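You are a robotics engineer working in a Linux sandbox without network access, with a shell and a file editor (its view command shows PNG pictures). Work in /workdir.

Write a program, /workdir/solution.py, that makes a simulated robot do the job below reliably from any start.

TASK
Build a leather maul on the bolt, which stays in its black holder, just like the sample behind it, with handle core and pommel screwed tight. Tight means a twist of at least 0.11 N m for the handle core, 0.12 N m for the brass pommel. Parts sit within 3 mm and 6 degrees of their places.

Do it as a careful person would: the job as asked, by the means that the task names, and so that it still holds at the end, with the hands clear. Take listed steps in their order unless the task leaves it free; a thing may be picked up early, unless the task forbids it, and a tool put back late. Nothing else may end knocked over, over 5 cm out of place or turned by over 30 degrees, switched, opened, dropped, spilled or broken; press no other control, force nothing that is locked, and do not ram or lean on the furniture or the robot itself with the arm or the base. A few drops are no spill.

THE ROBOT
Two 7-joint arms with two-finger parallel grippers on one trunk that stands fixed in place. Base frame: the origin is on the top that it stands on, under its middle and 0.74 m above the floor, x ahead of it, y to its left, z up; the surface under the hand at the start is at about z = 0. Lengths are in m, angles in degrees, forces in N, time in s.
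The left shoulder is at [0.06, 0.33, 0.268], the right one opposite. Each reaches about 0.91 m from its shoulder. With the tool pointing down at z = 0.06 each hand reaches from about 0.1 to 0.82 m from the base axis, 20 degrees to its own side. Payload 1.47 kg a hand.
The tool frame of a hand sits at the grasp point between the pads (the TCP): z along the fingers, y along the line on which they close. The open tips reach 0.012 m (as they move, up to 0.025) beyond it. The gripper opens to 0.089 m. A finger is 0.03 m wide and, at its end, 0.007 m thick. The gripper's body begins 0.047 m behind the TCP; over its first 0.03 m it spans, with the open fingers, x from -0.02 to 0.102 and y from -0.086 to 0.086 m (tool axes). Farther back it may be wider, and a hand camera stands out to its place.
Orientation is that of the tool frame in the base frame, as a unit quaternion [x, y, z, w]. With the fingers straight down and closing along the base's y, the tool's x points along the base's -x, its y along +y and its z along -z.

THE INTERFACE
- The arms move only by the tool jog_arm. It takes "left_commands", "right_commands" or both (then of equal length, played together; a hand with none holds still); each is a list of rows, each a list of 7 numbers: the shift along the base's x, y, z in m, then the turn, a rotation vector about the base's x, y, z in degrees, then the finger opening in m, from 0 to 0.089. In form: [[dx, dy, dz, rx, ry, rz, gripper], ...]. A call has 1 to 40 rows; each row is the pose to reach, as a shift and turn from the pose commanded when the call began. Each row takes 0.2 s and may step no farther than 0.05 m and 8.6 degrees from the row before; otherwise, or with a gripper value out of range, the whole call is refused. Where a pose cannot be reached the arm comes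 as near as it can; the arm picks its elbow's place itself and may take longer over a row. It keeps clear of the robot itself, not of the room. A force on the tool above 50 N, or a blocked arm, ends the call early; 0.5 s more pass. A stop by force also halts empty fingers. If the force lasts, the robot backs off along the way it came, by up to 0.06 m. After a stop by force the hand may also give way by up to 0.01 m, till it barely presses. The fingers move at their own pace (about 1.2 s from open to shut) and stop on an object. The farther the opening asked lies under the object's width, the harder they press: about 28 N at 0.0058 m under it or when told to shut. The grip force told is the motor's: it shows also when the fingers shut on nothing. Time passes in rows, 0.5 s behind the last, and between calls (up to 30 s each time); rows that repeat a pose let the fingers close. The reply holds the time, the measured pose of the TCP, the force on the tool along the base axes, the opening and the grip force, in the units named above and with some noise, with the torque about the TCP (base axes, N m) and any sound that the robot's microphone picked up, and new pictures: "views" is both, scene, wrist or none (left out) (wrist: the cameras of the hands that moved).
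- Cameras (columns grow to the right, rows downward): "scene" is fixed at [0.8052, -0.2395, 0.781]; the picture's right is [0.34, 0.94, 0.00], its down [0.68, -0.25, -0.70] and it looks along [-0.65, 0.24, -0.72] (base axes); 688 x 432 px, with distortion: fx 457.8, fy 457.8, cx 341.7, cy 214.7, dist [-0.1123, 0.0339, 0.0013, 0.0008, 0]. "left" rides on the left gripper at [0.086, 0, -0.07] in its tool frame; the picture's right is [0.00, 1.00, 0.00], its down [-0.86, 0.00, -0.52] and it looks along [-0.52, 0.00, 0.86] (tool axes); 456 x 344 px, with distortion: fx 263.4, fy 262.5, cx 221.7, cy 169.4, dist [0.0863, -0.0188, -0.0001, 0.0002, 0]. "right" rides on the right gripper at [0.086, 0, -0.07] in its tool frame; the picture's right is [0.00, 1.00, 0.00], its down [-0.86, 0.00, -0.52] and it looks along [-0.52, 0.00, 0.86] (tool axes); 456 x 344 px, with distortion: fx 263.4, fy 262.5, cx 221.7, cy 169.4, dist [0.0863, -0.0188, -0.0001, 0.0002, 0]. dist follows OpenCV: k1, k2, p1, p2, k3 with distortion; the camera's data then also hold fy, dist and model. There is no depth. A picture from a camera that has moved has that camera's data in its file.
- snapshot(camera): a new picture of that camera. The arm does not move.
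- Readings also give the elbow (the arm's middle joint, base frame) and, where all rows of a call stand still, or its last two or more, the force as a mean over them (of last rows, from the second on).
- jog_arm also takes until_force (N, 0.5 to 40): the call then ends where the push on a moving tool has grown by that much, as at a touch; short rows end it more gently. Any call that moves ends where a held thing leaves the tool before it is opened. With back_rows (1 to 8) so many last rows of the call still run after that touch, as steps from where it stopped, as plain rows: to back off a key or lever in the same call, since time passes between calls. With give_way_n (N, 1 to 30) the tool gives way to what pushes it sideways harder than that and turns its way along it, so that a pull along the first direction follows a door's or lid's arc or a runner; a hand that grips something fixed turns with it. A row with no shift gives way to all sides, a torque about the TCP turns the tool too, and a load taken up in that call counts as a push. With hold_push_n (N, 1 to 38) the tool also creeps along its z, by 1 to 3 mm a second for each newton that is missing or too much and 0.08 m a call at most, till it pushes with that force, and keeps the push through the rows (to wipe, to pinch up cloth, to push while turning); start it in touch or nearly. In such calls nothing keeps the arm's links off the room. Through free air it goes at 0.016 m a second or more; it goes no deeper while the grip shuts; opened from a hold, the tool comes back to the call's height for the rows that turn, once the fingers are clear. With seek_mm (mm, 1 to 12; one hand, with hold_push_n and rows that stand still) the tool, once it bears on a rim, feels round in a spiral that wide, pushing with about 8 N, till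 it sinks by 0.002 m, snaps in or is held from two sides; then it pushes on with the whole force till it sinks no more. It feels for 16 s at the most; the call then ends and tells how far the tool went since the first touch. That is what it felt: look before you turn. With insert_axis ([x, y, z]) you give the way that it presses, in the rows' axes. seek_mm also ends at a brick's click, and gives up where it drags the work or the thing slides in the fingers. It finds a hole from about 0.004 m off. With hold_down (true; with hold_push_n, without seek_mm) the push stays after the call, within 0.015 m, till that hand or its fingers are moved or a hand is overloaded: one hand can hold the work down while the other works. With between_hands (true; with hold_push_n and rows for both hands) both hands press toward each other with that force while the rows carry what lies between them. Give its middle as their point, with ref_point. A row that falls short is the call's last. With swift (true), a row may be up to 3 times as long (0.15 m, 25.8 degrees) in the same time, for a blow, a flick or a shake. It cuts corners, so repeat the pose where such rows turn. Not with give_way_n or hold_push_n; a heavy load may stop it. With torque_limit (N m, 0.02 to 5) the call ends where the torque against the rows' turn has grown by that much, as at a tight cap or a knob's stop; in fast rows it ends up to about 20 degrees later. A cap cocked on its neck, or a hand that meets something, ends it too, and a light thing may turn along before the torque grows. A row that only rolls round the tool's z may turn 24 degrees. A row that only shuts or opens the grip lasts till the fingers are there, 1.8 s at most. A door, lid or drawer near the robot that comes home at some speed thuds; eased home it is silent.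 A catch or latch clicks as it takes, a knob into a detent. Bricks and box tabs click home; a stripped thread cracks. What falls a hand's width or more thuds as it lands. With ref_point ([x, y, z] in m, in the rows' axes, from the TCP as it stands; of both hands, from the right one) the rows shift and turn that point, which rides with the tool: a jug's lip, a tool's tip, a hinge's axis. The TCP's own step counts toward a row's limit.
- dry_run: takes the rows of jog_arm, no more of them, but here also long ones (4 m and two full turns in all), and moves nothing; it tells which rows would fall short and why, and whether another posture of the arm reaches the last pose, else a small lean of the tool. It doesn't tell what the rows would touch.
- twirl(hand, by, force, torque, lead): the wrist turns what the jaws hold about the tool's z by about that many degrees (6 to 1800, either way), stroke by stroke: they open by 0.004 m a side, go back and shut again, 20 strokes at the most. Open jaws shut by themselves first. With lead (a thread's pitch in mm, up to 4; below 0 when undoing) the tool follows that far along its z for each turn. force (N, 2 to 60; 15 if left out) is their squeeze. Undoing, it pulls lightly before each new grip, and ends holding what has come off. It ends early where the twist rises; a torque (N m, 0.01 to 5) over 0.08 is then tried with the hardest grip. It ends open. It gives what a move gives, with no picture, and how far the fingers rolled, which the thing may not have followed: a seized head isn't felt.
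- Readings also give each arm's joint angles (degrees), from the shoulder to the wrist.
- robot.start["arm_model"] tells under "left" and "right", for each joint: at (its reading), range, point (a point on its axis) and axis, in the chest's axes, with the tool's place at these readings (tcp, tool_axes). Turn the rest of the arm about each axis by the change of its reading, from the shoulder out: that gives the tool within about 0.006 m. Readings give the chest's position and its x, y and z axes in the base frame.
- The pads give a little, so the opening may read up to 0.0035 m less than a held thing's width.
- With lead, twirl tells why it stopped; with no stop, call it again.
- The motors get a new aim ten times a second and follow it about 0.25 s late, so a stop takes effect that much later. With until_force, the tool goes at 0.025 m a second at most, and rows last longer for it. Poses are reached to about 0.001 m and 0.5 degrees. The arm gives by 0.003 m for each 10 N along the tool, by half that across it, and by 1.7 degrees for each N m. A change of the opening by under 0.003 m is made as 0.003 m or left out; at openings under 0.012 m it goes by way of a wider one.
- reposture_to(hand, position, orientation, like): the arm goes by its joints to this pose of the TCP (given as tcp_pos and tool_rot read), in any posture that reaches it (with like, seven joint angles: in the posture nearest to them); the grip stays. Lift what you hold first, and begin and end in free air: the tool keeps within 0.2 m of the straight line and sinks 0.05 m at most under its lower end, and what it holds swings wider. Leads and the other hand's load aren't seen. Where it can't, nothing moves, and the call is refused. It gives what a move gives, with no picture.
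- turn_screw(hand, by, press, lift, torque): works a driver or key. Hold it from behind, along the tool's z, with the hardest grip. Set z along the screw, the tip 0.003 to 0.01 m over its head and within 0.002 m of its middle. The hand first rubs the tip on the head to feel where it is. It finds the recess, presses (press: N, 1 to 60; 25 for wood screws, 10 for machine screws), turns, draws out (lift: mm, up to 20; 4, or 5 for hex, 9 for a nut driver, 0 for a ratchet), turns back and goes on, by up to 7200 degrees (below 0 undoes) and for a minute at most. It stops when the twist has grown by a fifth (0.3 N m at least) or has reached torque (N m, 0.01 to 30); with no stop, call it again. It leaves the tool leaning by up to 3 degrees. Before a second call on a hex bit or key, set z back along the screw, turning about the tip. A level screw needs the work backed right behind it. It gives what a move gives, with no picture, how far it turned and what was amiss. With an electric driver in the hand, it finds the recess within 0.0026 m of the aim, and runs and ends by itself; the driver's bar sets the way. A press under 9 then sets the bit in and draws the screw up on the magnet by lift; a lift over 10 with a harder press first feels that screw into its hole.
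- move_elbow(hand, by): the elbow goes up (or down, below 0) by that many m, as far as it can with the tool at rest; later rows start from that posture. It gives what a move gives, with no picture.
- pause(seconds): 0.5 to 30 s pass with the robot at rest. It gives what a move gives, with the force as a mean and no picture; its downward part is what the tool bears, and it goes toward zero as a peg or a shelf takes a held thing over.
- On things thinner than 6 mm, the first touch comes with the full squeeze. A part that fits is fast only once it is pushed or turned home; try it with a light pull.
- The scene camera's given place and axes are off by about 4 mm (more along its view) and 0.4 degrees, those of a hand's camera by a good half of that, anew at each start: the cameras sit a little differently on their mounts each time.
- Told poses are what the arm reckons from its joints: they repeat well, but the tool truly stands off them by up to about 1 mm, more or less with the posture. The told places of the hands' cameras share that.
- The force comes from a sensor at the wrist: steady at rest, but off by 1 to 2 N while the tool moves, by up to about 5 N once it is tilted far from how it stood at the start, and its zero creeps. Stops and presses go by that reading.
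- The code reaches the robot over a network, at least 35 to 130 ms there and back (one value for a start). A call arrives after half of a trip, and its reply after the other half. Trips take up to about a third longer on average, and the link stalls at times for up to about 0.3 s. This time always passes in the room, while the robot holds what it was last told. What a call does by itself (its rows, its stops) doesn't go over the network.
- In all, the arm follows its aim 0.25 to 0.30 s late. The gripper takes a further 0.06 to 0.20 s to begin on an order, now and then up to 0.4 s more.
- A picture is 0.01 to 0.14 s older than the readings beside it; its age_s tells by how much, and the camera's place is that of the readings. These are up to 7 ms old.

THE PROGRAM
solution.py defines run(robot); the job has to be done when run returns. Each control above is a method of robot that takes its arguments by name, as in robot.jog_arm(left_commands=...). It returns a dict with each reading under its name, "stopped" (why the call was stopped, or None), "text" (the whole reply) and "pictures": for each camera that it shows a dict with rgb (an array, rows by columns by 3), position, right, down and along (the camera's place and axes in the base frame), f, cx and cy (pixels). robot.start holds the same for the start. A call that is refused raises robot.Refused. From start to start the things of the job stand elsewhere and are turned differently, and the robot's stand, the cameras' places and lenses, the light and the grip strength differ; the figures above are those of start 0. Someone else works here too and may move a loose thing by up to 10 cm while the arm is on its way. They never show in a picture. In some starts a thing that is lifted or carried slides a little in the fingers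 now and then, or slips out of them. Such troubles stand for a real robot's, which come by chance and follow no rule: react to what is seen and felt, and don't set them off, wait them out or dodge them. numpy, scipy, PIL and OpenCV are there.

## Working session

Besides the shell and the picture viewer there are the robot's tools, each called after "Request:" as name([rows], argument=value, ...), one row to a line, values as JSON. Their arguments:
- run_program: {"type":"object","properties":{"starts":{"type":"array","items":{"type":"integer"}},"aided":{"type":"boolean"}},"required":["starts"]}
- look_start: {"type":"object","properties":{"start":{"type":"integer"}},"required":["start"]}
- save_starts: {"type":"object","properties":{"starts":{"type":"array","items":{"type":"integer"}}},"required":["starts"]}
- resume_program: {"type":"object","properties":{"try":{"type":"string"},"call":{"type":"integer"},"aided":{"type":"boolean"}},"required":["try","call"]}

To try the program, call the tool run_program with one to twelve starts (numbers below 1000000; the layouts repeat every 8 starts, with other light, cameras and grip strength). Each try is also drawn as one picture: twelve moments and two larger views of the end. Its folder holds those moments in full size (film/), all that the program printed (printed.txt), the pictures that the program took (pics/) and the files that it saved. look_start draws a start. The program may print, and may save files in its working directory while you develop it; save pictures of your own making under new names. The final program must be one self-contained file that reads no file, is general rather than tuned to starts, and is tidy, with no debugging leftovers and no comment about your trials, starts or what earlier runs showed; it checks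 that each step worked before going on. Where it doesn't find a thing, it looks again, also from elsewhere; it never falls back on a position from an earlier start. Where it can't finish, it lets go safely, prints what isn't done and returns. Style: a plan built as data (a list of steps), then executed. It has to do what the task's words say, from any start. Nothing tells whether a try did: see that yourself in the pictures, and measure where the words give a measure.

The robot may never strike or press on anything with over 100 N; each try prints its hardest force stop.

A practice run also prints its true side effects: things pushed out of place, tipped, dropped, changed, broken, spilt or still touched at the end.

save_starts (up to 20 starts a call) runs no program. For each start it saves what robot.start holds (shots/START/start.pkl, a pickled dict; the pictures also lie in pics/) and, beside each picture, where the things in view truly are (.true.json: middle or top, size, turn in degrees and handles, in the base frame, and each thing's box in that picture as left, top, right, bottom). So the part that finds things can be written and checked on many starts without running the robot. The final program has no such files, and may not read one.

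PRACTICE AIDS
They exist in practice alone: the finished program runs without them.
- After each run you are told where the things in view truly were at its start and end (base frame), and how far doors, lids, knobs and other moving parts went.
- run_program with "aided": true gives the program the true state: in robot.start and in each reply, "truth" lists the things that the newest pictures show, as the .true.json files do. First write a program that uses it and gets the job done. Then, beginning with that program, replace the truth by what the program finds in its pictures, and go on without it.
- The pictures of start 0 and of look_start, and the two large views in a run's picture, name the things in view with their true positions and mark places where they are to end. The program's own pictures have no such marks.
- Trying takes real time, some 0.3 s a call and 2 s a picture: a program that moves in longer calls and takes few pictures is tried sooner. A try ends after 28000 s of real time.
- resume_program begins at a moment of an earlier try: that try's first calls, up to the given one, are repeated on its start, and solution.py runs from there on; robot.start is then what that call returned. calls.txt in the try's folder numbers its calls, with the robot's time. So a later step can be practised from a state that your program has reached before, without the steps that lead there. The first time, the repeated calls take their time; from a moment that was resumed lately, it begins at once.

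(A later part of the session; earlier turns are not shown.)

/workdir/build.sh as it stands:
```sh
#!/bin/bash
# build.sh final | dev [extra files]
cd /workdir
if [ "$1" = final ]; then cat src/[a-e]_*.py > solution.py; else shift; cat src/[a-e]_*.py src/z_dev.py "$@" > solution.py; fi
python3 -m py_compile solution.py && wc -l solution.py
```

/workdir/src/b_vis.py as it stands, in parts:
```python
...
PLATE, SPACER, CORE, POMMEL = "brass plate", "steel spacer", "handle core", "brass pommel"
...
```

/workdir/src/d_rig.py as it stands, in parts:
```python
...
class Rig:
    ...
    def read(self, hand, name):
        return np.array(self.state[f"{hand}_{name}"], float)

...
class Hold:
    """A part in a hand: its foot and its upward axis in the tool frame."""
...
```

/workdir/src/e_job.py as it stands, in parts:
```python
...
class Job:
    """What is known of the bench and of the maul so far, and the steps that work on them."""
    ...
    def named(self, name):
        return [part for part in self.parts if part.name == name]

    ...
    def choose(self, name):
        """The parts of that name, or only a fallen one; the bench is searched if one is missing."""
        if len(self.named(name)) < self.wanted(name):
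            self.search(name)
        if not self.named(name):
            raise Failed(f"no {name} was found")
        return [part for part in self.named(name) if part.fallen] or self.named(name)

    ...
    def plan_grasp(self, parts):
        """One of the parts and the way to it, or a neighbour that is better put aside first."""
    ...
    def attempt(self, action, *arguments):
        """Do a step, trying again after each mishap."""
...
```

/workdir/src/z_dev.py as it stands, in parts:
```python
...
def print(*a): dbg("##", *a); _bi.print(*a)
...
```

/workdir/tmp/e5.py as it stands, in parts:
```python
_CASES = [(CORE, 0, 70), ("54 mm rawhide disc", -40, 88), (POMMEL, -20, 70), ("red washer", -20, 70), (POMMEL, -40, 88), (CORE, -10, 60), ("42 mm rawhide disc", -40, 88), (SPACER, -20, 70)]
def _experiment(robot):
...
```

Request:
run_program(starts=[0,1,2,3,4,5,6,7])

```text
start 0: the program ran to its end; ended at 346 s after 129 calls; force stops 0; side effects: none; picture: runs/029_start0/film.png
truly, at the start (base frame, m): wide brass plate middle [0.24, -0.314, 0.004], turned 92.0 degrees; largest rawhide disc middle [0.234, -0.114, 0.007], turned 112.0 degrees; large rawhide disc middle [0.138, -0.096, 0.007], turned 60.0 degrees; middling rawhide disc middle [0.106, -0.215, 0.007], turned 57.0 degrees; small rawhide disc middle [0.336, -0.086, 0.007], turned 126.0 degrees; smallest rawhide disc middle [0.208, -0.199, 0.007], turned 72.0 degrees; steel spacer middle [0.351, -0.321, 0.004], turned 129.0 degrees; leather washer middle [0.101, 0.114, 0.005], turned 100.0 degrees; leather washer middle [0.356, 0.021, 0.005], turned 120.0 degrees; leather washer middle [0.119, 0.179, 0.005], turned 95.0 degrees; leather washer middle [0.333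, 0.329, 0.005], turned 92.0 degrees; leather washer middle [0.242, 0.103, 0.005], turned 126.0 degrees; leather washer middle [0.15, 0.245, 0.005], turned 68.0 degrees; leather washer middle [0.373, 0.211, 0.005], turned 88.0 degrees; leather washer middle [0.33, 0.275, 0.005], turned 105.0 degrees; leather washer middle [0.253, 0.242, 0.005], turned 110.0 degrees
truly, at the end (base frame, m): wide brass plate middle [0.24, -0.314, 0.004], turned 92.0 degrees; largest rawhide disc middle [0.234, -0.114, 0.007], turned 112.0 degrees; large rawhide disc middle [0.138, -0.096, 0.007], turned 60.0 degrees; middling rawhide disc middle [0.106, -0.215, 0.007], turned 57.0 degrees; small rawhide disc middle [0.336, -0.086, 0.007], turned 126.0 degrees; smallest rawhide disc middle [0.208, -0.199, 0.007], turned 72.0 degrees; steel spacer middle [0.351, -0.321, 0.004], turned 129.0 degrees; leather washer middle [0.101, 0.114, 0.005], turned 100.0 degrees; leather washer middle [0.356, 0.021, 0.005], turned 120.0 degrees; leather washer middle [0.119, 0.179, 0.005], turned 95.0 degrees; leather washer middle [0.333, 0.329, 0.005], turned 92.0 degrees; leather washer middle [0.242, 0.103, 0.005], turned 126.0 degrees; leather washer middle [0.15, 0.245, 0.005], turned 68.0 degrees; leather washer middle [0.373, 0.211, 0.005], turned 88.0 degrees; leather washer middle [0.33, 0.275, 0.005], turned 105.0 degrees; leather washer middle [0.253, 0.242, 0.005], turned 110.0 degrees
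case 0 handle core
the handle core, or something near it, is not where it was; trying again
fetched

start 1: the program ran to its end; ended at 157 s after 80 calls; force stops 0; side effects: ml disc1 is still touched; picture: runs/029_start1/film.png
truly, at the start (base frame, m): wide brass plate middle [0.148, -0.208, 0.004], turned 121.0 degrees; largest rawhide disc middle [0.416, -0.108, 0.007], turned 84.0 degrees; large rawhide disc middle [0.249, -0.116, 0.007], turned 92.0 degrees; small rawhide disc middle [0.385, -0.026, 0.007], turned 69.0 degrees; smallest rawhide disc middle [0.332, -0.097, 0.007], turned 97.0 degrees; steel spacer middle [0.395, -0.204, 0.004], turned 112.0 degrees; leather washer middle [0.222, 0.265, 0.005], turned 88.0 degrees; leather washer middle [0.302, 0.054, 0.005], turned 122.0 degrees; leather washer middle [0.093, 0.093, 0.005], turned 70.0 degrees; leather washer middle [0.372, 0.289, 0.005], turned 65.0 degrees; leather washer middle [0.261, 0.128, 0.005], turned 85.0 degrees; leather washer middle [0.174, 0.196, 0.005], turned 95.0 degrees; leather washer middle [0.34, 0.124, 0.005], turned 61.0 degrees; leather washer middle [0.292, 0.318, 0.005], turned 88.0 degrees; leather washer middle [0.32, 0.218, 0.005], turned 68.0 degrees; leather washer middle [0.109, -0.003, 0.005], turned 65.0 degrees
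truly, at the end (base frame, m): wide brass plate middle [0.148, -0.208, 0.004], turned 121.0 degrees; largest rawhide disc middle [0.416, -0.108, 0.007], turned 84.0 degrees; large rawhide disc middle [0.29, -0.197, 0.142], turned 92.0 degrees; middling rawhide disc middle [0.016, -0.236, 0.007], turned 126.0 degrees; small rawhide disc middle [0.385, -0.026, 0.007], turned 69.0 degrees; smallest rawhide disc middle [0.332, -0.097, 0.007], turned 97.0 degrees; leather washer middle [0.222, 0.265, 0.005], turned 88.0 degrees; leather washer middle [0.302, 0.054, 0.005], turned 122.0 degrees; leather washer middle [0.093, 0.093, 0.005], turned 70.0 degrees; leather washer middle [0.372, 0.289, 0.005], turned 65.0 degrees; leather washer middle [0.261, 0.128, 0.005], turned 85.0 degrees; leather washer middle [0.174, 0.196, 0.005], turned 95.0 degrees; leather washer middle [0.34, 0.124, 0.005], turned 61.0 degrees; leather washer middle [0.292, 0.318, 0.005], turned 88.0 degrees; leather washer middle [0.32, 0.218, 0.005], turned 68.0 degrees; leather washer middle [0.109, -0.003, 0.005], turned 65.0 degrees
case 1 54 mm rawhide disc

                                   ~~~~~~~~~~~^^^^^^^
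  File "solution.py", line 1790, in _experiment
    j.attempt(Job.set_down)
    ~~~~~~~~~^^^^^^^^^^^^^^
  File "solution.py", line 1639, in attempt
    return action(self, *arguments)
  File "solution.py", line 1471, in set_down
    spot, reach = self.free_spot()
                  ~~~~~~~~~~~~~~^^
  File "solution.py", line 1743, in g
    r = f(self, *a, **k)
  File "solution.py", line 1466, in free_spot
    raise Failed(f"there is no room to put the {hold.name} down")
<run_path>.Failed: there is no room to put the 54 mm rawhide disc down

start 2: the program ran to its end; ended at 237 s after 114 calls; force stops 0; side effects: ml pommel is still touched; picture: runs/029_start2/film.png
truly, at the start (base frame, m): wide brass plate middle [0.261, -0.299, 0.004], turned 87.0 degrees; largest rawhide disc middle [0.412, -0.109, 0.007], turned 92.0 degrees; large rawhide disc middle [0.1, -0.007, 0.007], turned 101.0 degrees; middling rawhide disc middle [0.138, -0.213, 0.007], turned 75.0 degrees; small rawhide disc middle [0.29, -0.117, 0.007], turned 81.0 degrees; smallest rawhide disc middle [0.275, -0.188, 0.007], turned 89.0 degrees; steel spacer middle [0.33, -0.299, 0.004], turned 121.0 degrees; leather washer middle [0.241, 0.242, 0.005], turned 90.0 degrees; leather washer middle [0.361, 0.069, 0.005], turned 64.0 degrees; leather washer middle [0.107, 0.083, 0.005], turned 63.0 degrees; leather washer middle [0.26, 0.373, 0.005], turned 59.0 degrees; leather washer middle [0.223, 0.095, 0.005], turned 100.0 degrees; leather washer middle [0.183, 0.304, 0.005], turned 100.0 degrees; leather washer middle [0.419, 0.175, 0.005], turned 89.0 degrees; leather washer middle [0.326, 0.315, 0.005], turned 98.0 degrees; leather washer middle [0.299, 0.101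, 0.005], turned 88.0 degrees
truly, at the end (base frame, m): wide brass plate middle [0.261, -0.299, 0.004], turned 87.0 degrees; largest rawhide disc middle [0.412, -0.109, 0.007], turned 92.0 degrees; large rawhide disc middle [0.1, -0.007, 0.007], turned 101.0 degrees; middling rawhide disc middle [0.138, -0.213, 0.007], turned 75.0 degrees; small rawhide disc middle [0.29, -0.117, 0.007], turned 81.0 degrees; smallest rawhide disc middle [0.275, -0.188, 0.007], turned 89.0 degrees; steel spacer middle [0.33, -0.299, 0.004], turned 121.0 degrees; leather washer middle [0.241, 0.242, 0.005], turned 90.0 degrees; leather washer middle [0.361, 0.069, 0.005], turned 64.0 degrees; leather washer middle [0.107, 0.083, 0.005], turned 63.0 degrees; leather washer middle [0.26, 0.373, 0.005], turned 59.0 degrees; leather washer middle [0.223, 0.095, 0.005], turned 100.0 degrees; leather washer middle [0.183, 0.304, 0.005], turned 100.0 degrees; leather washer middle [0.419, 0.175, 0.005], turned 89.0 degrees; leather washer middle [0.326, 0.315, 0.005], turned 98.0 degrees; leather washer middle [0.299, 0.101, 0.005], turned 88.0 degrees
case 2 brass pommel
the hand fell short of the brass pommel; trying again
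robot)
                                   ~~~~~~~~~~~^^^^^^^
  File "solution.py", line 1790, in _experiment
    j.attempt(Job.set_down)
    ~~~~~~~~~^^^^^^^^^^^^^^
  File "solution.py", line 1639, in attempt
    return action(self, *arguments)
  File "solution.py", line 1471, in set_down
    spot, reach = self.free_spot()
                  ~~~~~~~~~~~~~~^^
  File "solution.py", line 1743, in g
    r = f(self, *a, **k)
  File "solution.py", line 1466, in free_spot
    raise Failed(f"there is no room to put the {hold.name} down")
<run_path>.Failed: there is no room to put the brass pommel down

start 3: the program ran to its end; ended at 143 s after 74 calls; force stops 0; side effects: ml ring4 is still touched; picture: runs/029_start3/film.png
truly, at the start (base frame, m): wide brass plate middle [0.215, -0.314, 0.004], turned 96.0 degrees; largest rawhide disc middle [0.32, -0.258, 0.007], turned 118.0 degrees; middling rawhide disc middle [0.125, -0.232, 0.007], turned 115.0 degrees; small rawhide disc middle [0.353, -0.141, 0.007], turned 96.0 degrees; smallest rawhide disc middle [0.216, -0.129, 0.007], turned 116.0 degrees; steel spacer middle [0.417, -0.186, 0.004], turned 92.0 degrees; leather washer middle [0.37, 0.166, 0.005], turned 51.0 degrees; leather washer middle [0.372, 0.016, 0.005], turned 105.0 degrees; leather washer middle [0.162, 0.202, 0.005], turned 102.0 degrees; leather washer middle [0.179, 0.307, 0.005], turned 61.0 degrees; leather washer middle [0.221, 0.095, 0.005], turned 127.0 degrees; leather washer middle [0.077, 0.192, 0.005], turned 106.0 degrees; leather washer middle [0.294, 0.285, 0.005], turned 126.0 degrees; leather washer middle [0.362, 0.3, 0.005], turned 125.0 degrees; leather washer middle [0.417, 0.075, 0.005], turned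 59.0 degrees; leather washer middle [0.109, 0.131, 0.005], turned 80.0 degrees
truly, at the end (base frame, m): wide brass plate middle [0.215, -0.314, 0.004], turned 96.0 degrees; largest rawhide disc middle [0.32, -0.258, 0.007], turned 118.0 degrees; large rawhide disc middle [0.097, -0.007, 0.007], turned 90.0 degrees; middling rawhide disc middle [0.125, -0.232, 0.007], turned 115.0 degrees; small rawhide disc middle [0.353, -0.141, 0.007], turned 96.0 degrees; smallest rawhide disc middle [0.216, -0.129, 0.007], turned 116.0 degrees; steel spacer middle [0.417, -0.186, 0.004], turned 92.0 degrees; leather washer middle [0.37, 0.166, 0.005], turned 51.0 degrees; leather washer middle [0.372, 0.016, 0.005], turned 105.0 degrees; leather washer middle [0.162, 0.202, 0.005], turned 102.0 degrees; leather washer middle [0.179, 0.307, 0.005], turned 61.0 degrees; leather washer middle [0.247, 0.152, 0.14], turned 133.0 degrees; leather washer middle [0.077, 0.192, 0.005], turned 106.0 degrees; leather washer middle [0.294, 0.285, 0.005], turned 126.0 degrees; leather washer middle [0.362, 0.3, 0.005], turned 125.0 degrees; leather washer middle [0.417, 0.075, 0.005], turned 59.0 degrees
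case 3 red washer
t(robot)
                                   ~~~~~~~~~~~^^^^^^^
  File "solution.py", line 1790, in _experiment
    j.attempt(Job.set_down)
    ~~~~~~~~~^^^^^^^^^^^^^^
  File "solution.py", line 1639, in attempt
    return action(self, *arguments)
  File "solution.py", line 1471, in set_down
    spot, reach = self.free_spot()
                  ~~~~~~~~~~~~~~^^
  File "solution.py", line 1743, in g
    r = f(self, *a, **k)
  File "solution.py", line 1466, in free_spot
    raise Failed(f"there is no room to put the {hold.name} down")
<run_path>.Failed: there is no room to put the red washer down

start 4: the program ran to its end; ended at 180 s after 89 calls; force stops 0; side effects: none; picture: runs/029_start4/film.png
truly, at the start (base frame, m): wide brass plate middle [0.123, -0.227, 0.004], turned 89.0 degrees; largest rawhide disc middle [0.244, -0.123, 0.007], turned 78.0 degrees; large rawhide disc middle [0.123, -0.046, 0.007], turned 65.0 degrees; middling rawhide disc middle [0.198, -0.293, 0.007], turned 66.0 degrees; small rawhide disc middle [0.327, -0.05, 0.007], turned 85.0 degrees; smallest rawhide disc middle [0.3, -0.237, 0.007], turned 85.0 degrees; steel spacer middle [0.331, -0.322, 0.004], turned 125.0 degrees; leather washer middle [0.104, 0.119, 0.005], turned 116.0 degrees; leather washer middle [0.294, 0.055, 0.005], turned 123.0 degrees; leather washer middle [0.126, 0.194, 0.005], turned 105.0 degrees; leather washer middle [0.317, 0.354, 0.005], turned 99.0 degrees; leather washer middle [0.256, 0.114, 0.005], turned 100.0 degrees; leather washer middle [0.197, 0.243, 0.005], turned 78.0 degrees; leather washer middle [0.4, 0.238, 0.005], turned 82.0 degrees; leather washer middle [0.334, 0.292, 0.005], turned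 90.0 degrees; leather washer middle [0.357, 0.159, 0.005], turned 67.0 degrees
truly, at the end (base frame, m): wide brass plate middle [0.123, -0.227, 0.004], turned 89.0 degrees; largest rawhide disc middle [0.244, -0.123, 0.007], turned 78.0 degrees; large rawhide disc middle [0.123, -0.046, 0.007], turned 65.0 degrees; middling rawhide disc middle [0.198, -0.293, 0.007], turned 66.0 degrees; small rawhide disc middle [0.327, -0.05, 0.007], turned 85.0 degrees; smallest rawhide disc middle [0.3, -0.237, 0.007], turned 85.0 degrees; steel spacer middle [0.331, -0.322, 0.004], turned 125.0 degrees; leather washer middle [0.104, 0.119, 0.005], turned 116.0 degrees; leather washer middle [0.294, 0.055, 0.005], turned 123.0 degrees; leather washer middle [0.126, 0.194, 0.005], turned 105.0 degrees; leather washer middle [0.317, 0.354, 0.005], turned 99.0 degrees; leather washer middle [0.256, 0.114, 0.005], turned 100.0 degrees; leather washer middle [0.197, 0.243, 0.005], turned 78.0 degrees; leather washer middle [0.4, 0.238, 0.005], turned 82.0 degrees; leather washer middle [0.334, 0.292, 0.005], turned 90.0 degrees; leather washer middle [0.357, 0.159, 0.005], turned 67.0 degrees
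case 4 brass pommel
the brass pommel is no longer where it was; trying again
 j.take(*j.plan_grasp(j.named(name)[:1])))
    ~~~~~~~~~^^^^^^^^^^^^^^^^^^^^^^^^^^^^^^^^^^^^^^^^^^^^^^^^^^^^
  File "solution.py", line 1639, in attempt
    return action(self, *arguments)
  File "solution.py", line 1787, in <lambda>
    j.attempt(lambda j: j.take(*j.plan_grasp(j.named(name)[:1])))
                                ~~~~~~~~~~~~^^^^^^^^^^^^^^^^^^^
  File "solution.py", line 1743, in g
    r = f(self, *a, **k)
  File "solution.py", line 1397, in plan_grasp
    raise Failed(f"the {parts[0].name} is out of reach")
                        ~~~~~^^^
IndexError: list index out of range

start 5: the program ran to its end; ended at 278 s after 136 calls; force stops 0; side effects: none; picture: runs/029_start5/film.png
truly, at the start (base frame, m): wide brass plate middle [0.309, -0.315, 0.004], turned 90.0 degrees; largest rawhide disc middle [0.285, -0.132, 0.007], turned 65.0 degrees; large rawhide disc middle [0.189, -0.068, 0.007], turned 110.0 degrees; middling rawhide disc middle [0.136, -0.176, 0.007], turned 86.0 degrees; small rawhide disc middle [0.463, -0.036, 0.007], turned 113.0 degrees; smallest rawhide disc middle [0.397, -0.201, 0.007], turned 55.0 degrees; steel spacer middle [0.402, -0.333, 0.004], turned 99.0 degrees; leather washer middle [0.154, 0.248, 0.005], turned 99.0 degrees; leather washer middle [0.372, 0.094, 0.005], turned 119.0 degrees; leather washer middle [0.153, 0.117, 0.005], turned 103.0 degrees; leather washer middle [0.422, 0.264, 0.005], turned 77.0 degrees; leather washer middle [0.276, 0.109, 0.005], turned 99.0 degrees; leather washer middle [0.26, 0.246, 0.005], turned 75.0 degrees; leather washer middle [0.324, 0.243, 0.005], turned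 84.0 degrees; leather washer middle [0.264, 0.33, 0.005], turned 104.0 degrees; leather washer middle [0.409, 0.172, 0.005], turned 90.0 degrees
truly, at the end (base frame, m): wide brass plate middle [0.309, -0.315, 0.004], turned 90.0 degrees; largest rawhide disc middle [0.285, -0.132, 0.007], turned 65.0 degrees; large rawhide disc middle [0.189, -0.068, 0.007], turned 110.0 degrees; middling rawhide disc middle [0.136, -0.176, 0.007], turned 86.0 degrees; small rawhide disc middle [0.463, -0.036, 0.007], turned 113.0 degrees; smallest rawhide disc middle [0.397, -0.201, 0.007], turned 55.0 degrees; steel spacer middle [0.402, -0.333, 0.004], turned 99.0 degrees; leather washer middle [0.154, 0.248, 0.005], turned 99.0 degrees; leather washer middle [0.372, 0.094, 0.005], turned 119.0 degrees; leather washer middle [0.153, 0.117, 0.005], turned 103.0 degrees; leather washer middle [0.422, 0.264, 0.005], turned 77.0 degrees; leather washer middle [0.276, 0.109, 0.005], turned 99.0 degrees; leather washer middle [0.26, 0.246, 0.005], turned 75.0 degrees; leather washer middle [0.324, 0.243, 0.005], turned 84.0 degrees; leather washer middle [0.264, 0.33, 0.005], turned 104.0 degrees; leather washer middle [0.409, 0.172, 0.005], turned 90.0 degrees
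case 5 handle core
fetched

start 6: the program ran to its end; ended at 146 s after 72 calls; force stops 0; side effects: ml disc4 is still touched; picture: runs/029_start6/film.png
truly, at the start (base frame, m): wide brass plate middle [0.152, -0.214, 0.004], turned 87.0 degrees; largest rawhide disc middle [0.236, -0.132, 0.007], turned 85.0 degrees; large rawhide disc middle [0.073, -0.113, 0.007], turned 77.0 degrees; middling rawhide disc middle [0.224, -0.278, 0.007], turned 89.0 degrees; small rawhide disc middle [0.335, -0.149, 0.007], turned 68.0 degrees; smallest rawhide disc middle [0.262, -0.211, 0.007], turned 86.0 degrees; steel spacer middle [0.324, -0.283, 0.004], turned 86.0 degrees; leather washer middle [0.216, 0.238, 0.005], turned 89.0 degrees; leather washer middle [0.346, 0.127, 0.005], turned 114.0 degrees; leather washer middle [0.146, 0.182, 0.005], turned 91.0 degrees; leather washer middle [0.357, 0.327, 0.005], turned 126.0 degrees; leather washer middle [0.255, 0.114, 0.005], turned 87.0 degrees; leather washer middle [0.077, 0.228, 0.005], turned 78.0 degrees; leather washer middle [0.325, 0.266, 0.005], turned 96.0 degrees; leather washer middle [0.193, 0.31, 0.005], turned 78.0 degrees; leather washer middle [0.345, 0.208, 0.005], turned 68.0 degrees
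truly, at the end (base frame, m): wide brass plate middle [0.152, -0.214, 0.004], turned 87.0 degrees; largest rawhide disc middle [0.236, -0.132, 0.007], turned 85.0 degrees; large rawhide disc middle [0.073, -0.113, 0.007], turned 77.0 degrees; middling rawhide disc middle [0.224, -0.278, 0.007], turned 89.0 degrees; small rawhide disc middle [0.335, -0.149, 0.007], turned 68.0 degrees; smallest rawhide disc middle [0.393, -0.072, 0.142], turned 107.0 degrees; steel spacer middle [0.324, -0.283, 0.004], turned 86.0 degrees; leather washer middle [0.216, 0.238, 0.005], turned 89.0 degrees; leather washer middle [0.346, 0.127, 0.005], turned 114.0 degrees; leather washer middle [0.146, 0.182, 0.005], turned 91.0 degrees; leather washer middle [0.357, 0.327, 0.005], turned 126.0 degrees; leather washer middle [0.255, 0.114, 0.005], turned 87.0 degrees; leather washer middle [0.077, 0.228, 0.005], turned 78.0 degrees; leather washer middle [0.325, 0.266, 0.005], turned 96.0 degrees; leather washer middle [0.193, 0.31, 0.005], turned 78.0 degrees; leather washer middle [0.345, 0.208, 0.005], turned 68.0 degrees
case 6 42 mm rawhide disc

                                   ~~~~~~~~~~~^^^^^^^
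  File "solution.py", line 1790, in _experiment
    j.attempt(Job.set_down)
    ~~~~~~~~~^^^^^^^^^^^^^^
  File "solution.py", line 1639, in attempt
    return action(self, *arguments)
  File "solution.py", line 1471, in set_down
    spot, reach = self.free_spot()
                  ~~~~~~~~~~~~~~^^
  File "solution.py", line 1743, in g
    r = f(self, *a, **k)
  File "solution.py", line 1466, in free_spot
    raise Failed(f"there is no room to put the {hold.name} down")
<run_path>.Failed: there is no room to put the 42 mm rawhide disc down

start 7: the program ran to its end; ended at 136 s after 71 calls; force stops 0; side effects: ml shim is still touched; picture: runs/029_start7/film.png
truly, at the start (base frame, m): wide brass plate middle [0.198, -0.22, 0.004], turned 88.0 degrees; largest rawhide disc middle [0.4, -0.22, 0.007], turned 98.0 degrees; large rawhide disc middle [0.128, 0.004, 0.007], turned 93.0 degrees; middling rawhide disc middle [0.12, -0.253, 0.007], turned 95.0 degrees; small rawhide disc middle [0.43, -0.009, 0.007], turned 54.0 degrees; smallest rawhide disc middle [0.26, -0.128, 0.007], turned 63.0 degrees; steel spacer middle [0.298, -0.283, 0.004], turned 103.0 degrees; leather washer middle [0.162, 0.207, 0.005], turned 67.0 degrees; leather washer middle [0.379, 0.113, 0.005], turned 124.0 degrees; leather washer middle [0.27, 0.243, 0.005], turned 64.0 degrees; leather washer middle [0.383, 0.317, 0.005], turned 107.0 degrees; leather washer middle [0.199, 0.071, 0.005], turned 65.0 degrees; leather washer middle [0.206, 0.272, 0.005], turned 63.0 degrees; leather washer middle [0.415, 0.256, 0.005], turned 70.0 degrees; leather washer middle [0.302, 0.356, 0.005], turned 95.0 degrees; leather washer middle [0.47, 0.137, 0.005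], turned 59.0 degrees
truly, at the end (base frame, m): wide brass plate middle [0.198, -0.22, 0.004], turned 88.0 degrees; largest rawhide disc middle [0.4, -0.22, 0.007], turned 98.0 degrees; large rawhide disc middle [0.128, 0.004, 0.007], turned 93.0 degrees; middling rawhide disc middle [0.12, -0.253, 0.007], turned 95.0 degrees; small rawhide disc middle [0.43, -0.009, 0.007], turned 54.0 degrees; smallest rawhide disc middle [0.26, -0.128, 0.007], turned 63.0 degrees; steel spacer middle [0.38, -0.121, 0.14], turned 117.0 degrees; leather washer middle [0.162, 0.207, 0.005], turned 67.0 degrees; leather washer middle [0.379, 0.113, 0.005], turned 124.0 degrees; leather washer middle [0.27, 0.243, 0.005], turned 64.0 degrees; leather washer middle [0.383, 0.317, 0.005], turned 107.0 degrees; leather washer middle [0.199, 0.071, 0.005], turned 65.0 degrees; leather washer middle [0.206, 0.272, 0.005], turned 63.0 degrees; leather washer middle [0.415, 0.256, 0.005], turned 70.0 degrees; leather washer middle [0.302, 0.356, 0.005], turned 95.0 degrees; leather washer middle [0.47, 0.137, 0.005], turned 59.0 degrees
case 7 steel spacer
robot)
                                   ~~~~~~~~~~~^^^^^^^
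  File "solution.py", line 1790, in _experiment
    j.attempt(Job.set_down)
    ~~~~~~~~~^^^^^^^^^^^^^^
  File "solution.py", line 1639, in attempt
    return action(self, *arguments)
  File "solution.py", line 1471, in set_down
    spot, reach = self.free_spot()
                  ~~~~~~~~~~~~~~^^
  File "solution.py", line 1743, in g
    r = f(self, *a, **k)
  File "solution.py", line 1466, in free_spot
    raise Failed(f"there is no room to put the {hold.name} down")
<run_path>.Failed: there is no room to put the steel spacer down
```

```bash
cd /workdir; for s in 0 1 2 3 4 5 6 7; do echo "-- $s"; sed -n '/LAID/,$p' runs/029_start$s/dbg.txt | grep -E "^(=====|##|  found|  grasp|  spot|end)|heard" | cut -c1-150; done
```

```text
-- 0
===== LAID after call 67
===== search handle core after call 67 real 320
  found [('handle core', [310.0, -191.0, 19.0], [0.66, 0.74, -0.1])]
  grasp handle core [ 310. -191.] right tilt -30 clear 20 [ 56  19 -20 129   0  62 -13]
  spot [ 380. -180.    0.] tilt 66.0 standing 66 clear 20
  grasp handle core [ 380. -180.] left tilt 0 clear 20 [58 33  0 93  0 54 -2]
## the handle core, or something near it, is not where it was; trying again
===== search handle core after call 106 real 496
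  found [('handle core', [380.0, -180.0, 0.0], [0.0, 0.0, 1.0])]
  grasp handle core [ 380.3 -180.1] left tilt 0 clear 20 [58 33  0 93  0 54 68]
## fetched
  spot [ 380. -180.    0.] tilt 0.0 standing 0 clear 20
end real 616
-- 1
-- 2
-- 3
-- 4
-- 5
===== LAID after call 85
===== search handle core after call 85 real 339
  found [('handle core', [382.0, -96.0, 19.0], [0.42, -0.9, -0.1])]
  grasp handle core [382.1 -96. ] right tilt -30 clear 18 [ 127  -32 -115  143    0   31   76]
  spot [380. -90.   0.] tilt 66.0 standing 66 clear 20
  grasp handle core [380. -90.] left tilt 0 clear 20 [ 53  20   0 113   0  46  -2]
## fetched
  spot [ 390. -100.    0.] tilt 0.0 standing 0 clear 20
end real 478
-- 6
-- 7
```

```bash
cd /workdir && python3 - <<'P'
s=open('tmp/e5.py').read()
s=s.replace('''_CASES = [(CORE, 0, 70), ("54 mm rawhide disc", -40, 88), (POMMEL, -20, 70), ("red washer", -20, 70), (POMMEL, -40, 88), (CORE, -10, 60), ("42 mm rawhide disc", -40, 88), (SPACER, -20, 70)]''',
'''_CASES = [(CORE, 0, 70), ("54 mm rawhide disc", -40, 85), (POMMEL, -30, 60), ("red washer", -40, 50), (POMMEL, -40, 85), (POMMEL, -40, 50), ("42 mm rawhide disc", -40, 85), (SPACER, -40, 50)]''')
s=s.replace("j.plan_grasp(j.named(name)[:1])","j.plan_grasp(j.choose(name)[:1])")
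s=s.replace('''    j.attempt(Job.set_down)
    release_tilts = r
''','''    fh = Hold.foot_height
    for extra in (0, 0.005, 0.01, 0.02, 0.03, 0.04, 0.05):
        Hold.foot_height = lambda self, tilt: fh(self, tilt) + extra
        try: j.attempt(Job.set_down); break
        except Failed: pass
    release_tilts = r; Hold.foot_height = fh; print("extra", extra)
''')
open('tmp/e5.py','w').write(s)
P
./build.sh dev tmp/e5.py
```

```text
1801 solution.py
```

Request:
run_program(starts=[1,2,3,4,5,6,7])

```text
start 1: the program ran to its end; ended at 618 s after 246 calls; force stops 0; side effects: none; picture: runs/030_start1/film.png
truly, at the start (base frame, m): wide brass plate middle [0.148, -0.208, 0.004], turned 121.0 degrees; largest rawhide disc middle [0.416, -0.108, 0.007], turned 84.0 degrees; large rawhide disc middle [0.249, -0.116, 0.007], turned 92.0 degrees; small rawhide disc middle [0.385, -0.026, 0.007], turned 69.0 degrees; smallest rawhide disc middle [0.332, -0.097, 0.007], turned 97.0 degrees; steel spacer middle [0.395, -0.204, 0.004], turned 112.0 degrees; leather washer middle [0.222, 0.265, 0.005], turned 88.0 degrees; leather washer middle [0.302, 0.054, 0.005], turned 122.0 degrees; leather washer middle [0.093, 0.093, 0.005], turned 70.0 degrees; leather washer middle [0.372, 0.289, 0.005], turned 65.0 degrees; leather washer middle [0.261, 0.128, 0.005], turned 85.0 degrees; leather washer middle [0.174, 0.196, 0.005], turned 95.0 degrees; leather washer middle [0.34, 0.124, 0.005], turned 61.0 degrees; leather washer middle [0.292, 0.318, 0.005], turned 88.0 degrees; leather washer middle [0.32, 0.218, 0.005], turned 68.0 degrees; leather washer middle [0.109, -0.003, 0.005], turned 65.0 degrees
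truly, at the end (base frame, m): wide brass plate middle [0.148, -0.208, 0.004], turned 121.0 degrees; largest rawhide disc middle [0.416, -0.108, 0.007], turned 84.0 degrees; large rawhide disc middle [0.26, -0.21, 0.007], turned -21.0 degrees; middling rawhide disc middle [0.016, -0.236, 0.007], turned 126.0 degrees; small rawhide disc middle [0.385, -0.026, 0.007], turned 69.0 degrees; smallest rawhide disc middle [0.332, -0.097, 0.007], turned 97.0 degrees; steel spacer middle [0.395, -0.204, 0.004], turned 112.0 degrees; leather washer middle [0.222, 0.265, 0.005], turned 88.0 degrees; leather washer middle [0.302, 0.054, 0.005], turned 122.0 degrees; leather washer middle [0.093, 0.093, 0.005], turned 70.0 degrees; leather washer middle [0.372, 0.289, 0.005], turned 65.0 degrees; leather washer middle [0.261, 0.128, 0.005], turned 85.0 degrees; leather washer middle [0.174, 0.196, 0.005], turned 95.0 degrees; leather washer middle [0.34, 0.124, 0.005], turned 61.0 degrees; leather washer middle [0.292, 0.318, 0.005], turned 88.0 degrees; leather washer middle [0.32, 0.218, 0.005], turned 68.0 degrees
case 1 54 mm rawhide disc
the 54 mm rawhide disc has slipped out of the fingers; trying again
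extra 0.05
the left arm was stopped (left hand): the held thing left the tool; the commanded pose is now the measured one; trying again
the 54 mm rawhide disc has slipped out of the fingers; trying again
fetched

start 2: the program ran to its end; ended at 319 s after 161 calls; force stops 0; side effects: none; picture: runs/030_start2/film.png
truly, at the start (base frame, m): wide brass plate middle [0.261, -0.299, 0.004], turned 87.0 degrees; largest rawhide disc middle [0.412, -0.109, 0.007], turned 92.0 degrees; large rawhide disc middle [0.1, -0.007, 0.007], turned 101.0 degrees; middling rawhide disc middle [0.138, -0.213, 0.007], turned 75.0 degrees; small rawhide disc middle [0.29, -0.117, 0.007], turned 81.0 degrees; smallest rawhide disc middle [0.275, -0.188, 0.007], turned 89.0 degrees; steel spacer middle [0.33, -0.299, 0.004], turned 121.0 degrees; leather washer middle [0.241, 0.242, 0.005], turned 90.0 degrees; leather washer middle [0.361, 0.069, 0.005], turned 64.0 degrees; leather washer middle [0.107, 0.083, 0.005], turned 63.0 degrees; leather washer middle [0.26, 0.373, 0.005], turned 59.0 degrees; leather washer middle [0.223, 0.095, 0.005], turned 100.0 degrees; leather washer middle [0.183, 0.304, 0.005], turned 100.0 degrees; leather washer middle [0.419, 0.175, 0.005], turned 89.0 degrees; leather washer middle [0.326, 0.315, 0.005], turned 98.0 degrees; leather washer middle [0.299, 0.101, 0.005], turned 88.0 degrees
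truly, at the end (base frame, m): wide brass plate middle [0.261, -0.299, 0.004], turned 87.0 degrees; largest rawhide disc middle [0.412, -0.109, 0.007], turned 92.0 degrees; large rawhide disc middle [0.1, -0.007, 0.007], turned 101.0 degrees; middling rawhide disc middle [0.138, -0.213, 0.007], turned 75.0 degrees; small rawhide disc middle [0.29, -0.117, 0.007], turned 81.0 degrees; smallest rawhide disc middle [0.275, -0.188, 0.007], turned 89.0 degrees; steel spacer middle [0.33, -0.299, 0.004], turned 121.0 degrees; leather washer middle [0.241, 0.242, 0.005], turned 90.0 degrees; leather washer middle [0.107, 0.083, 0.005], turned 63.0 degrees; leather washer middle [0.26, 0.373, 0.005], turned 59.0 degrees; leather washer middle [0.223, 0.095, 0.005], turned 100.0 degrees; leather washer middle [0.183, 0.304, 0.005], turned 100.0 degrees; leather washer middle [0.326, 0.315, 0.005], turned 98.0 degrees; leather washer middle [0.299, 0.101, 0.005], turned 88.0 degrees; leather washer middle [0.144, 0.159, 0.005], turned 78.0 degrees; handle core middle [0.07, -0.091, 0.063], turned 63.0 degrees
case 2 brass pommel
extra 0
fetched

start 3: the program ran to its end; ended at 259 s after 131 calls; force stops 0; side effects: none; picture: runs/030_start3/film.png
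truly, at the start (base frame, m): wide brass plate middle [0.215, -0.314, 0.004], turned 96.0 degrees; largest rawhide disc middle [0.32, -0.258, 0.007], turned 118.0 degrees; middling rawhide disc middle [0.125, -0.232, 0.007], turned 115.0 degrees; small rawhide disc middle [0.353, -0.141, 0.007], turned 96.0 degrees; smallest rawhide disc middle [0.216, -0.129, 0.007], turned 116.0 degrees; steel spacer middle [0.417, -0.186, 0.004], turned 92.0 degrees; leather washer middle [0.37, 0.166, 0.005], turned 51.0 degrees; leather washer middle [0.372, 0.016, 0.005], turned 105.0 degrees; leather washer middle [0.162, 0.202, 0.005], turned 102.0 degrees; leather washer middle [0.179, 0.307, 0.005], turned 61.0 degrees; leather washer middle [0.221, 0.095, 0.005], turned 127.0 degrees; leather washer middle [0.077, 0.192, 0.005], turned 106.0 degrees; leather washer middle [0.294, 0.285, 0.005], turned 126.0 degrees; leather washer middle [0.362, 0.3, 0.005], turned 125.0 degrees; leather washer middle [0.417, 0.075, 0.005], turned 59.0 degrees; leather washer middle [0.109, 0.131, 0.005], turned 80.0 degrees
truly, at the end (base frame, m): wide brass plate middle [0.215, -0.314, 0.004], turned 96.0 degrees; largest rawhide disc middle [0.32, -0.258, 0.007], turned 118.0 degrees; large rawhide disc middle [0.097, -0.007, 0.007], turned 90.0 degrees; middling rawhide disc middle [0.125, -0.232, 0.007], turned 115.0 degrees; small rawhide disc middle [0.353, -0.141, 0.007], turned 96.0 degrees; smallest rawhide disc middle [0.216, -0.129, 0.007], turned 116.0 degrees; steel spacer middle [0.417, -0.186, 0.004], turned 92.0 degrees; leather washer middle [0.37, 0.166, 0.005], turned 51.0 degrees; leather washer middle [0.372, 0.016, 0.005], turned 105.0 degrees; leather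 washer middle [0.162, 0.202, 0.005], turned 102.0 degrees; leather washer middle [0.179, 0.307, 0.005], turned 61.0 degrees; leather washer middle [0.281, 0.19, 0.005], turned -6.0 degrees; leather washer middle [0.077, 0.192, 0.005], turned 106.0 degrees; leather washer middle [0.294, 0.285, 0.005], turned 126.0 degrees; leather washer middle [0.362, 0.3, 0.005], turned 125.0 degrees; leather washer middle [0.417, 0.075, 0.005], turned 59.0 degrees
case 3 red washer
extra 0
fetched

start 4: the program ran to its end; ended at 860 s after 248 calls; force stops 0; side effects: none; picture: runs/030_start4/film.png
truly, at the start (base frame, m): wide brass plate middle [0.123, -0.227, 0.004], turned 89.0 degrees; largest rawhide disc middle [0.244, -0.123, 0.007], turned 78.0 degrees; large rawhide disc middle [0.123, -0.046, 0.007], turned 65.0 degrees; middling rawhide disc middle [0.198, -0.293, 0.007], turned 66.0 degrees; small rawhide disc middle [0.327, -0.05, 0.007], turned 85.0 degrees; smallest rawhide disc middle [0.3, -0.237, 0.007], turned 85.0 degrees; steel spacer middle [0.331, -0.322, 0.004], turned 125.0 degrees; leather washer middle [0.104, 0.119, 0.005], turned 116.0 degrees; leather washer middle [0.294, 0.055, 0.005], turned 123.0 degrees; leather washer middle [0.126, 0.194, 0.005], turned 105.0 degrees; leather washer middle [0.317, 0.354, 0.005], turned 99.0 degrees; leather washer middle [0.256, 0.114, 0.005], turned 100.0 degrees; leather washer middle [0.197, 0.243, 0.005], turned 78.0 degrees; leather washer middle [0.4, 0.238, 0.005], turned 82.0 degrees; leather washer middle [0.334, 0.292, 0.005], turned 90.0 degrees; leather washer middle [0.357, 0.159, 0.005], turned 67.0 degrees
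truly, at the end (base frame, m): wide brass plate middle [0.123, -0.227, 0.004], turned 89.0 degrees; largest rawhide disc middle [0.244, -0.123, 0.007], turned 78.0 degrees; large rawhide disc middle [0.123, -0.046, 0.007], turned 65.0 degrees; middling rawhide disc middle [0.198, -0.293, 0.007], turned 66.0 degrees; small rawhide disc middle [0.327, -0.05, 0.007], turned 85.0 degrees; smallest rawhide disc middle [0.3, -0.237, 0.007], turned 85.0 degrees; steel spacer middle [0.331, -0.322, 0.004], turned 125.0 degrees; leather washer middle [0.104, 0.119, 0.005], turned 116.0 degrees; leather washer middle [0.294, 0.055, 0.005], turned 123.0 degrees; leather washer middle [0.126, 0.194, 0.005], turned 105.0 degrees; leather washer middle [0.317, 0.354, 0.005], turned 99.0 degrees; leather washer middle [0.256, 0.114, 0.005], turned 100.0 degrees; leather washer middle [0.197, 0.243, 0.005], turned 78.0 degrees; leather washer middle [0.4, 0.238, 0.005], turned 82.0 degrees; leather washer middle [0.334, 0.292, 0.005], turned 90.0 degrees; leather washer middle [0.357, 0.159, 0.005], turned 67.0 degrees
case 4 brass pommel
the brass pommel is no longer where it was; trying again
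extra 0.05
fetched

start 5: the program ran to its end; ended at 601 s after 241 calls; force stops 0; side effects: none; picture: runs/030_start5/film.png
truly, at the start (base frame, m): wide brass plate middle [0.309, -0.315, 0.004], turned 90.0 degrees; largest rawhide disc middle [0.285, -0.132, 0.007], turned 65.0 degrees; large rawhide disc middle [0.189, -0.068, 0.007], turned 110.0 degrees; middling rawhide disc middle [0.136, -0.176, 0.007], turned 86.0 degrees; small rawhide disc middle [0.463, -0.036, 0.007], turned 113.0 degrees; smallest rawhide disc middle [0.397, -0.201, 0.007], turned 55.0 degrees; steel spacer middle [0.402, -0.333, 0.004], turned 99.0 degrees; leather washer middle [0.154, 0.248, 0.005], turned 99.0 degrees; leather washer middle [0.372, 0.094, 0.005], turned 119.0 degrees; leather washer middle [0.153, 0.117, 0.005], turned 103.0 degrees; leather washer middle [0.422, 0.264, 0.005], turned 77.0 degrees; leather washer middle [0.276, 0.109, 0.005], turned 99.0 degrees; leather washer middle [0.26, 0.246, 0.005], turned 75.0 degrees; leather washer middle [0.324, 0.243, 0.005], turned 84.0 degrees; leather washer middle [0.264, 0.33, 0.005], turned 104.0 degrees; leather washer middle [0.409, 0.172, 0.005], turned 90.0 degrees
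truly, at the end (base frame, m): wide brass plate middle [0.309, -0.315, 0.004], turned 90.0 degrees; largest rawhide disc middle [0.285, -0.132, 0.007], turned 65.0 degrees; large rawhide disc middle [0.189, -0.068, 0.007], turned 110.0 degrees; middling rawhide disc middle [0.136, -0.176, 0.007], turned 86.0 degrees; small rawhide disc middle [0.451, 0.036, 0.007], turned 117.0 degrees; smallest rawhide disc middle [0.397, -0.201, 0.007], turned 55.0 degrees; steel spacer middle [0.402, -0.333, 0.004], turned 99.0 degrees; leather washer middle [0.154, 0.248, 0.005], turned 99.0 degrees; leather washer middle [0.372, 0.094, 0.005], turned 119.0 degrees; leather washer middle [0.153, 0.117, 0.005], turned 103.0 degrees; leather washer middle [0.422, 0.264, 0.005], turned 77.0 degrees; leather washer middle [0.276, 0.109, 0.005], turned 99.0 degrees; leather washer middle [0.26, 0.246, 0.005], turned 75.0 degrees; leather washer middle [0.324, 0.243, 0.005], turned 84.0 degrees; leather washer middle [0.264, 0.33, 0.005], turned 104.0 degrees; leather washer middle [0.409, 0.172, 0.005], turned 90.0 degrees
case 5 brass pommel
extra 0
the brass pommel is no longer where it was; trying again
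the brass pommel, or something near it, is not where it was; trying again
the brass pommel is no longer where it was; trying again
the brass pommel, or something near it, is not where it was; trying again
the brass pommel is no longer where it was; trying again
fetched

start 6: the program ran to its end; ended at 246 s after 121 calls; force stops 0; side effects: none; picture: runs/030_start6/film.png
truly, at the start (base frame, m): wide brass plate middle [0.152, -0.214, 0.004], turned 87.0 degrees; largest rawhide disc middle [0.236, -0.132, 0.007], turned 85.0 degrees; large rawhide disc middle [0.073, -0.113, 0.007], turned 77.0 degrees; middling rawhide disc middle [0.224, -0.278, 0.007], turned 89.0 degrees; small rawhide disc middle [0.335, -0.149, 0.007], turned 68.0 degrees; smallest rawhide disc middle [0.262, -0.211, 0.007], turned 86.0 degrees; steel spacer middle [0.324, -0.283, 0.004], turned 86.0 degrees; leather washer middle [0.216, 0.238, 0.005], turned 89.0 degrees; leather washer middle [0.346, 0.127, 0.005], turned 114.0 degrees; leather washer middle [0.146, 0.182, 0.005], turned 91.0 degrees; leather washer middle [0.357, 0.327, 0.005], turned 126.0 degrees; leather washer middle [0.255, 0.114, 0.005], turned 87.0 degrees; leather washer middle [0.077, 0.228, 0.005], turned 78.0 degrees; leather washer middle [0.325, 0.266, 0.005], turned 96.0 degrees; leather washer middle [0.193, 0.31, 0.005], turned 78.0 degrees; leather washer middle [0.345, 0.208, 0.005], turned 68.0 degrees
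truly, at the end (base frame, m): wide brass plate middle [0.152, -0.214, 0.004], turned 87.0 degrees; largest rawhide disc middle [0.236, -0.132, 0.007], turned 85.0 degrees; large rawhide disc middle [0.073, -0.113, 0.007], turned 77.0 degrees; middling rawhide disc middle [0.224, -0.278, 0.007], turned 89.0 degrees; small rawhide disc middle [0.335, -0.149, 0.007], turned 68.0 degrees; smallest rawhide disc middle [0.4, -0.01, 0.007], turned 107.0 degrees; steel spacer middle [0.324, -0.283, 0.004], turned 86.0 degrees; leather washer middle [0.216, 0.238, 0.005], turned 89.0 degrees; leather washer middle [0.346, 0.127, 0.005], turned 114.0 degrees; leather washer middle [0.146, 0.182, 0.005], turned 91.0 degrees; leather washer middle [0.357, 0.327, 0.005], turned 126.0 degrees; leather washer middle [0.255, 0.114, 0.005], turned 87.0 degrees; leather washer middle [0.077, 0.228, 0.005], turned 78.0 degrees; leather washer middle [0.118, 0.118, 0.005], turned 124.0 degrees; leather washer middle [0.256, 0.169, 0.005], turned 88.0 degrees; handle core middle [0.001, -0.098, 0.063], turned 72.0 degrees
case 6 42 mm rawhide disc
the left arm was stopped (left hand): the held thing left the tool; the commanded pose is now the measured one; trying again
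the 42 mm rawhide disc has slipped out of the fingers; trying again
extra 0.05
fetched

start 7: the program ran to its end; ended at 157 s after 81 calls; force stops 0; side effects: none; picture: runs/030_start7/film.png
truly, at the start (base frame, m): wide brass plate middle [0.198, -0.22, 0.004], turned 88.0 degrees; largest rawhide disc middle [0.4, -0.22, 0.007], turned 98.0 degrees; large rawhide disc middle [0.128, 0.004, 0.007], turned 93.0 degrees; middling rawhide disc middle [0.12, -0.253, 0.007], turned 95.0 degrees; small rawhide disc middle [0.43, -0.009, 0.007], turned 54.0 degrees; smallest rawhide disc middle [0.26, -0.128, 0.007], turned 63.0 degrees; steel spacer middle [0.298, -0.283, 0.004], turned 103.0 degrees; leather washer middle [0.162, 0.207, 0.005], turned 67.0 degrees; leather washer middle [0.379, 0.113, 0.005], turned 124.0 degrees; leather washer middle [0.27, 0.243, 0.005], turned 64.0 degrees; leather washer middle [0.383, 0.317, 0.005], turned 107.0 degrees; leather washer middle [0.199, 0.071, 0.005], turned 65.0 degrees; leather washer middle [0.206, 0.272, 0.005], turned 63.0 degrees; leather washer middle [0.415, 0.256, 0.005], turned 70.0 degrees; leather washer middle [0.302, 0.356, 0.005], turned 95.0 degrees; leather washer middle [0.47, 0.137, 0.005], turned 59.0 degrees
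truly, at the end (base frame, m): wide brass plate middle [0.198, -0.22, 0.004], turned 88.0 degrees; largest rawhide disc middle [0.4, -0.22, 0.007], turned 98.0 degrees; large rawhide disc middle [0.128, 0.004, 0.007], turned 93.0 degrees; middling rawhide disc middle [0.12, -0.253, 0.007], turned 95.0 degrees; small rawhide disc middle [0.43, -0.009, 0.007], turned 54.0 degrees; smallest rawhide disc middle [0.26, -0.128, 0.007], turned 63.0 degrees; steel spacer middle [0.361, -0.111, 0.004], turned 119.0 degrees; leather washer middle [0.162, 0.207, 0.005], turned 67.0 degrees; leather washer middle [0.379, 0.113, 0.005], turned 124.0 degrees; leather washer middle [0.383, 0.317, 0.005], turned 107.0 degrees; leather washer middle [0.199, 0.071, 0.005], turned 65.0 degrees; leather washer middle [0.206, 0.272, 0.005], turned 63.0 degrees; leather washer middle [0.415, 0.256, 0.005], turned 70.0 degrees; leather washer middle [0.302, 0.356, 0.005], turned 95.0 degrees; leather washer middle [0.47, 0.137, 0.005], turned 59.0 degrees; leather washer middle [0.388, 0.192, 0.005], turned 61.0 degrees
case 7 steel spacer
the steel spacer has slipped out of the fingers; trying again
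ne 1793, in _experiment
    try: j.attempt(Job.set_down); break
         ~~~~~~~~~^^^^^^^^^^^^^^
  File "solution.py", line 1639, in attempt
    return action(self, *arguments)
  File "solution.py", line 1471, in set_down
    spot, reach = self.free_spot()
                  ~~~~~~~~~~~~~~^^
  File "solution.py", line 1743, in g
    r = f(self, *a, **k)
  File "solution.py", line 1457, in free_spot
    room = pillar_gaps(spots, np.full(len(spots), hold.shape.radius), pillars)
                                                  ^^^^^^^^^^
AttributeError: 'NoneType' object has no attribute 'shape'
```

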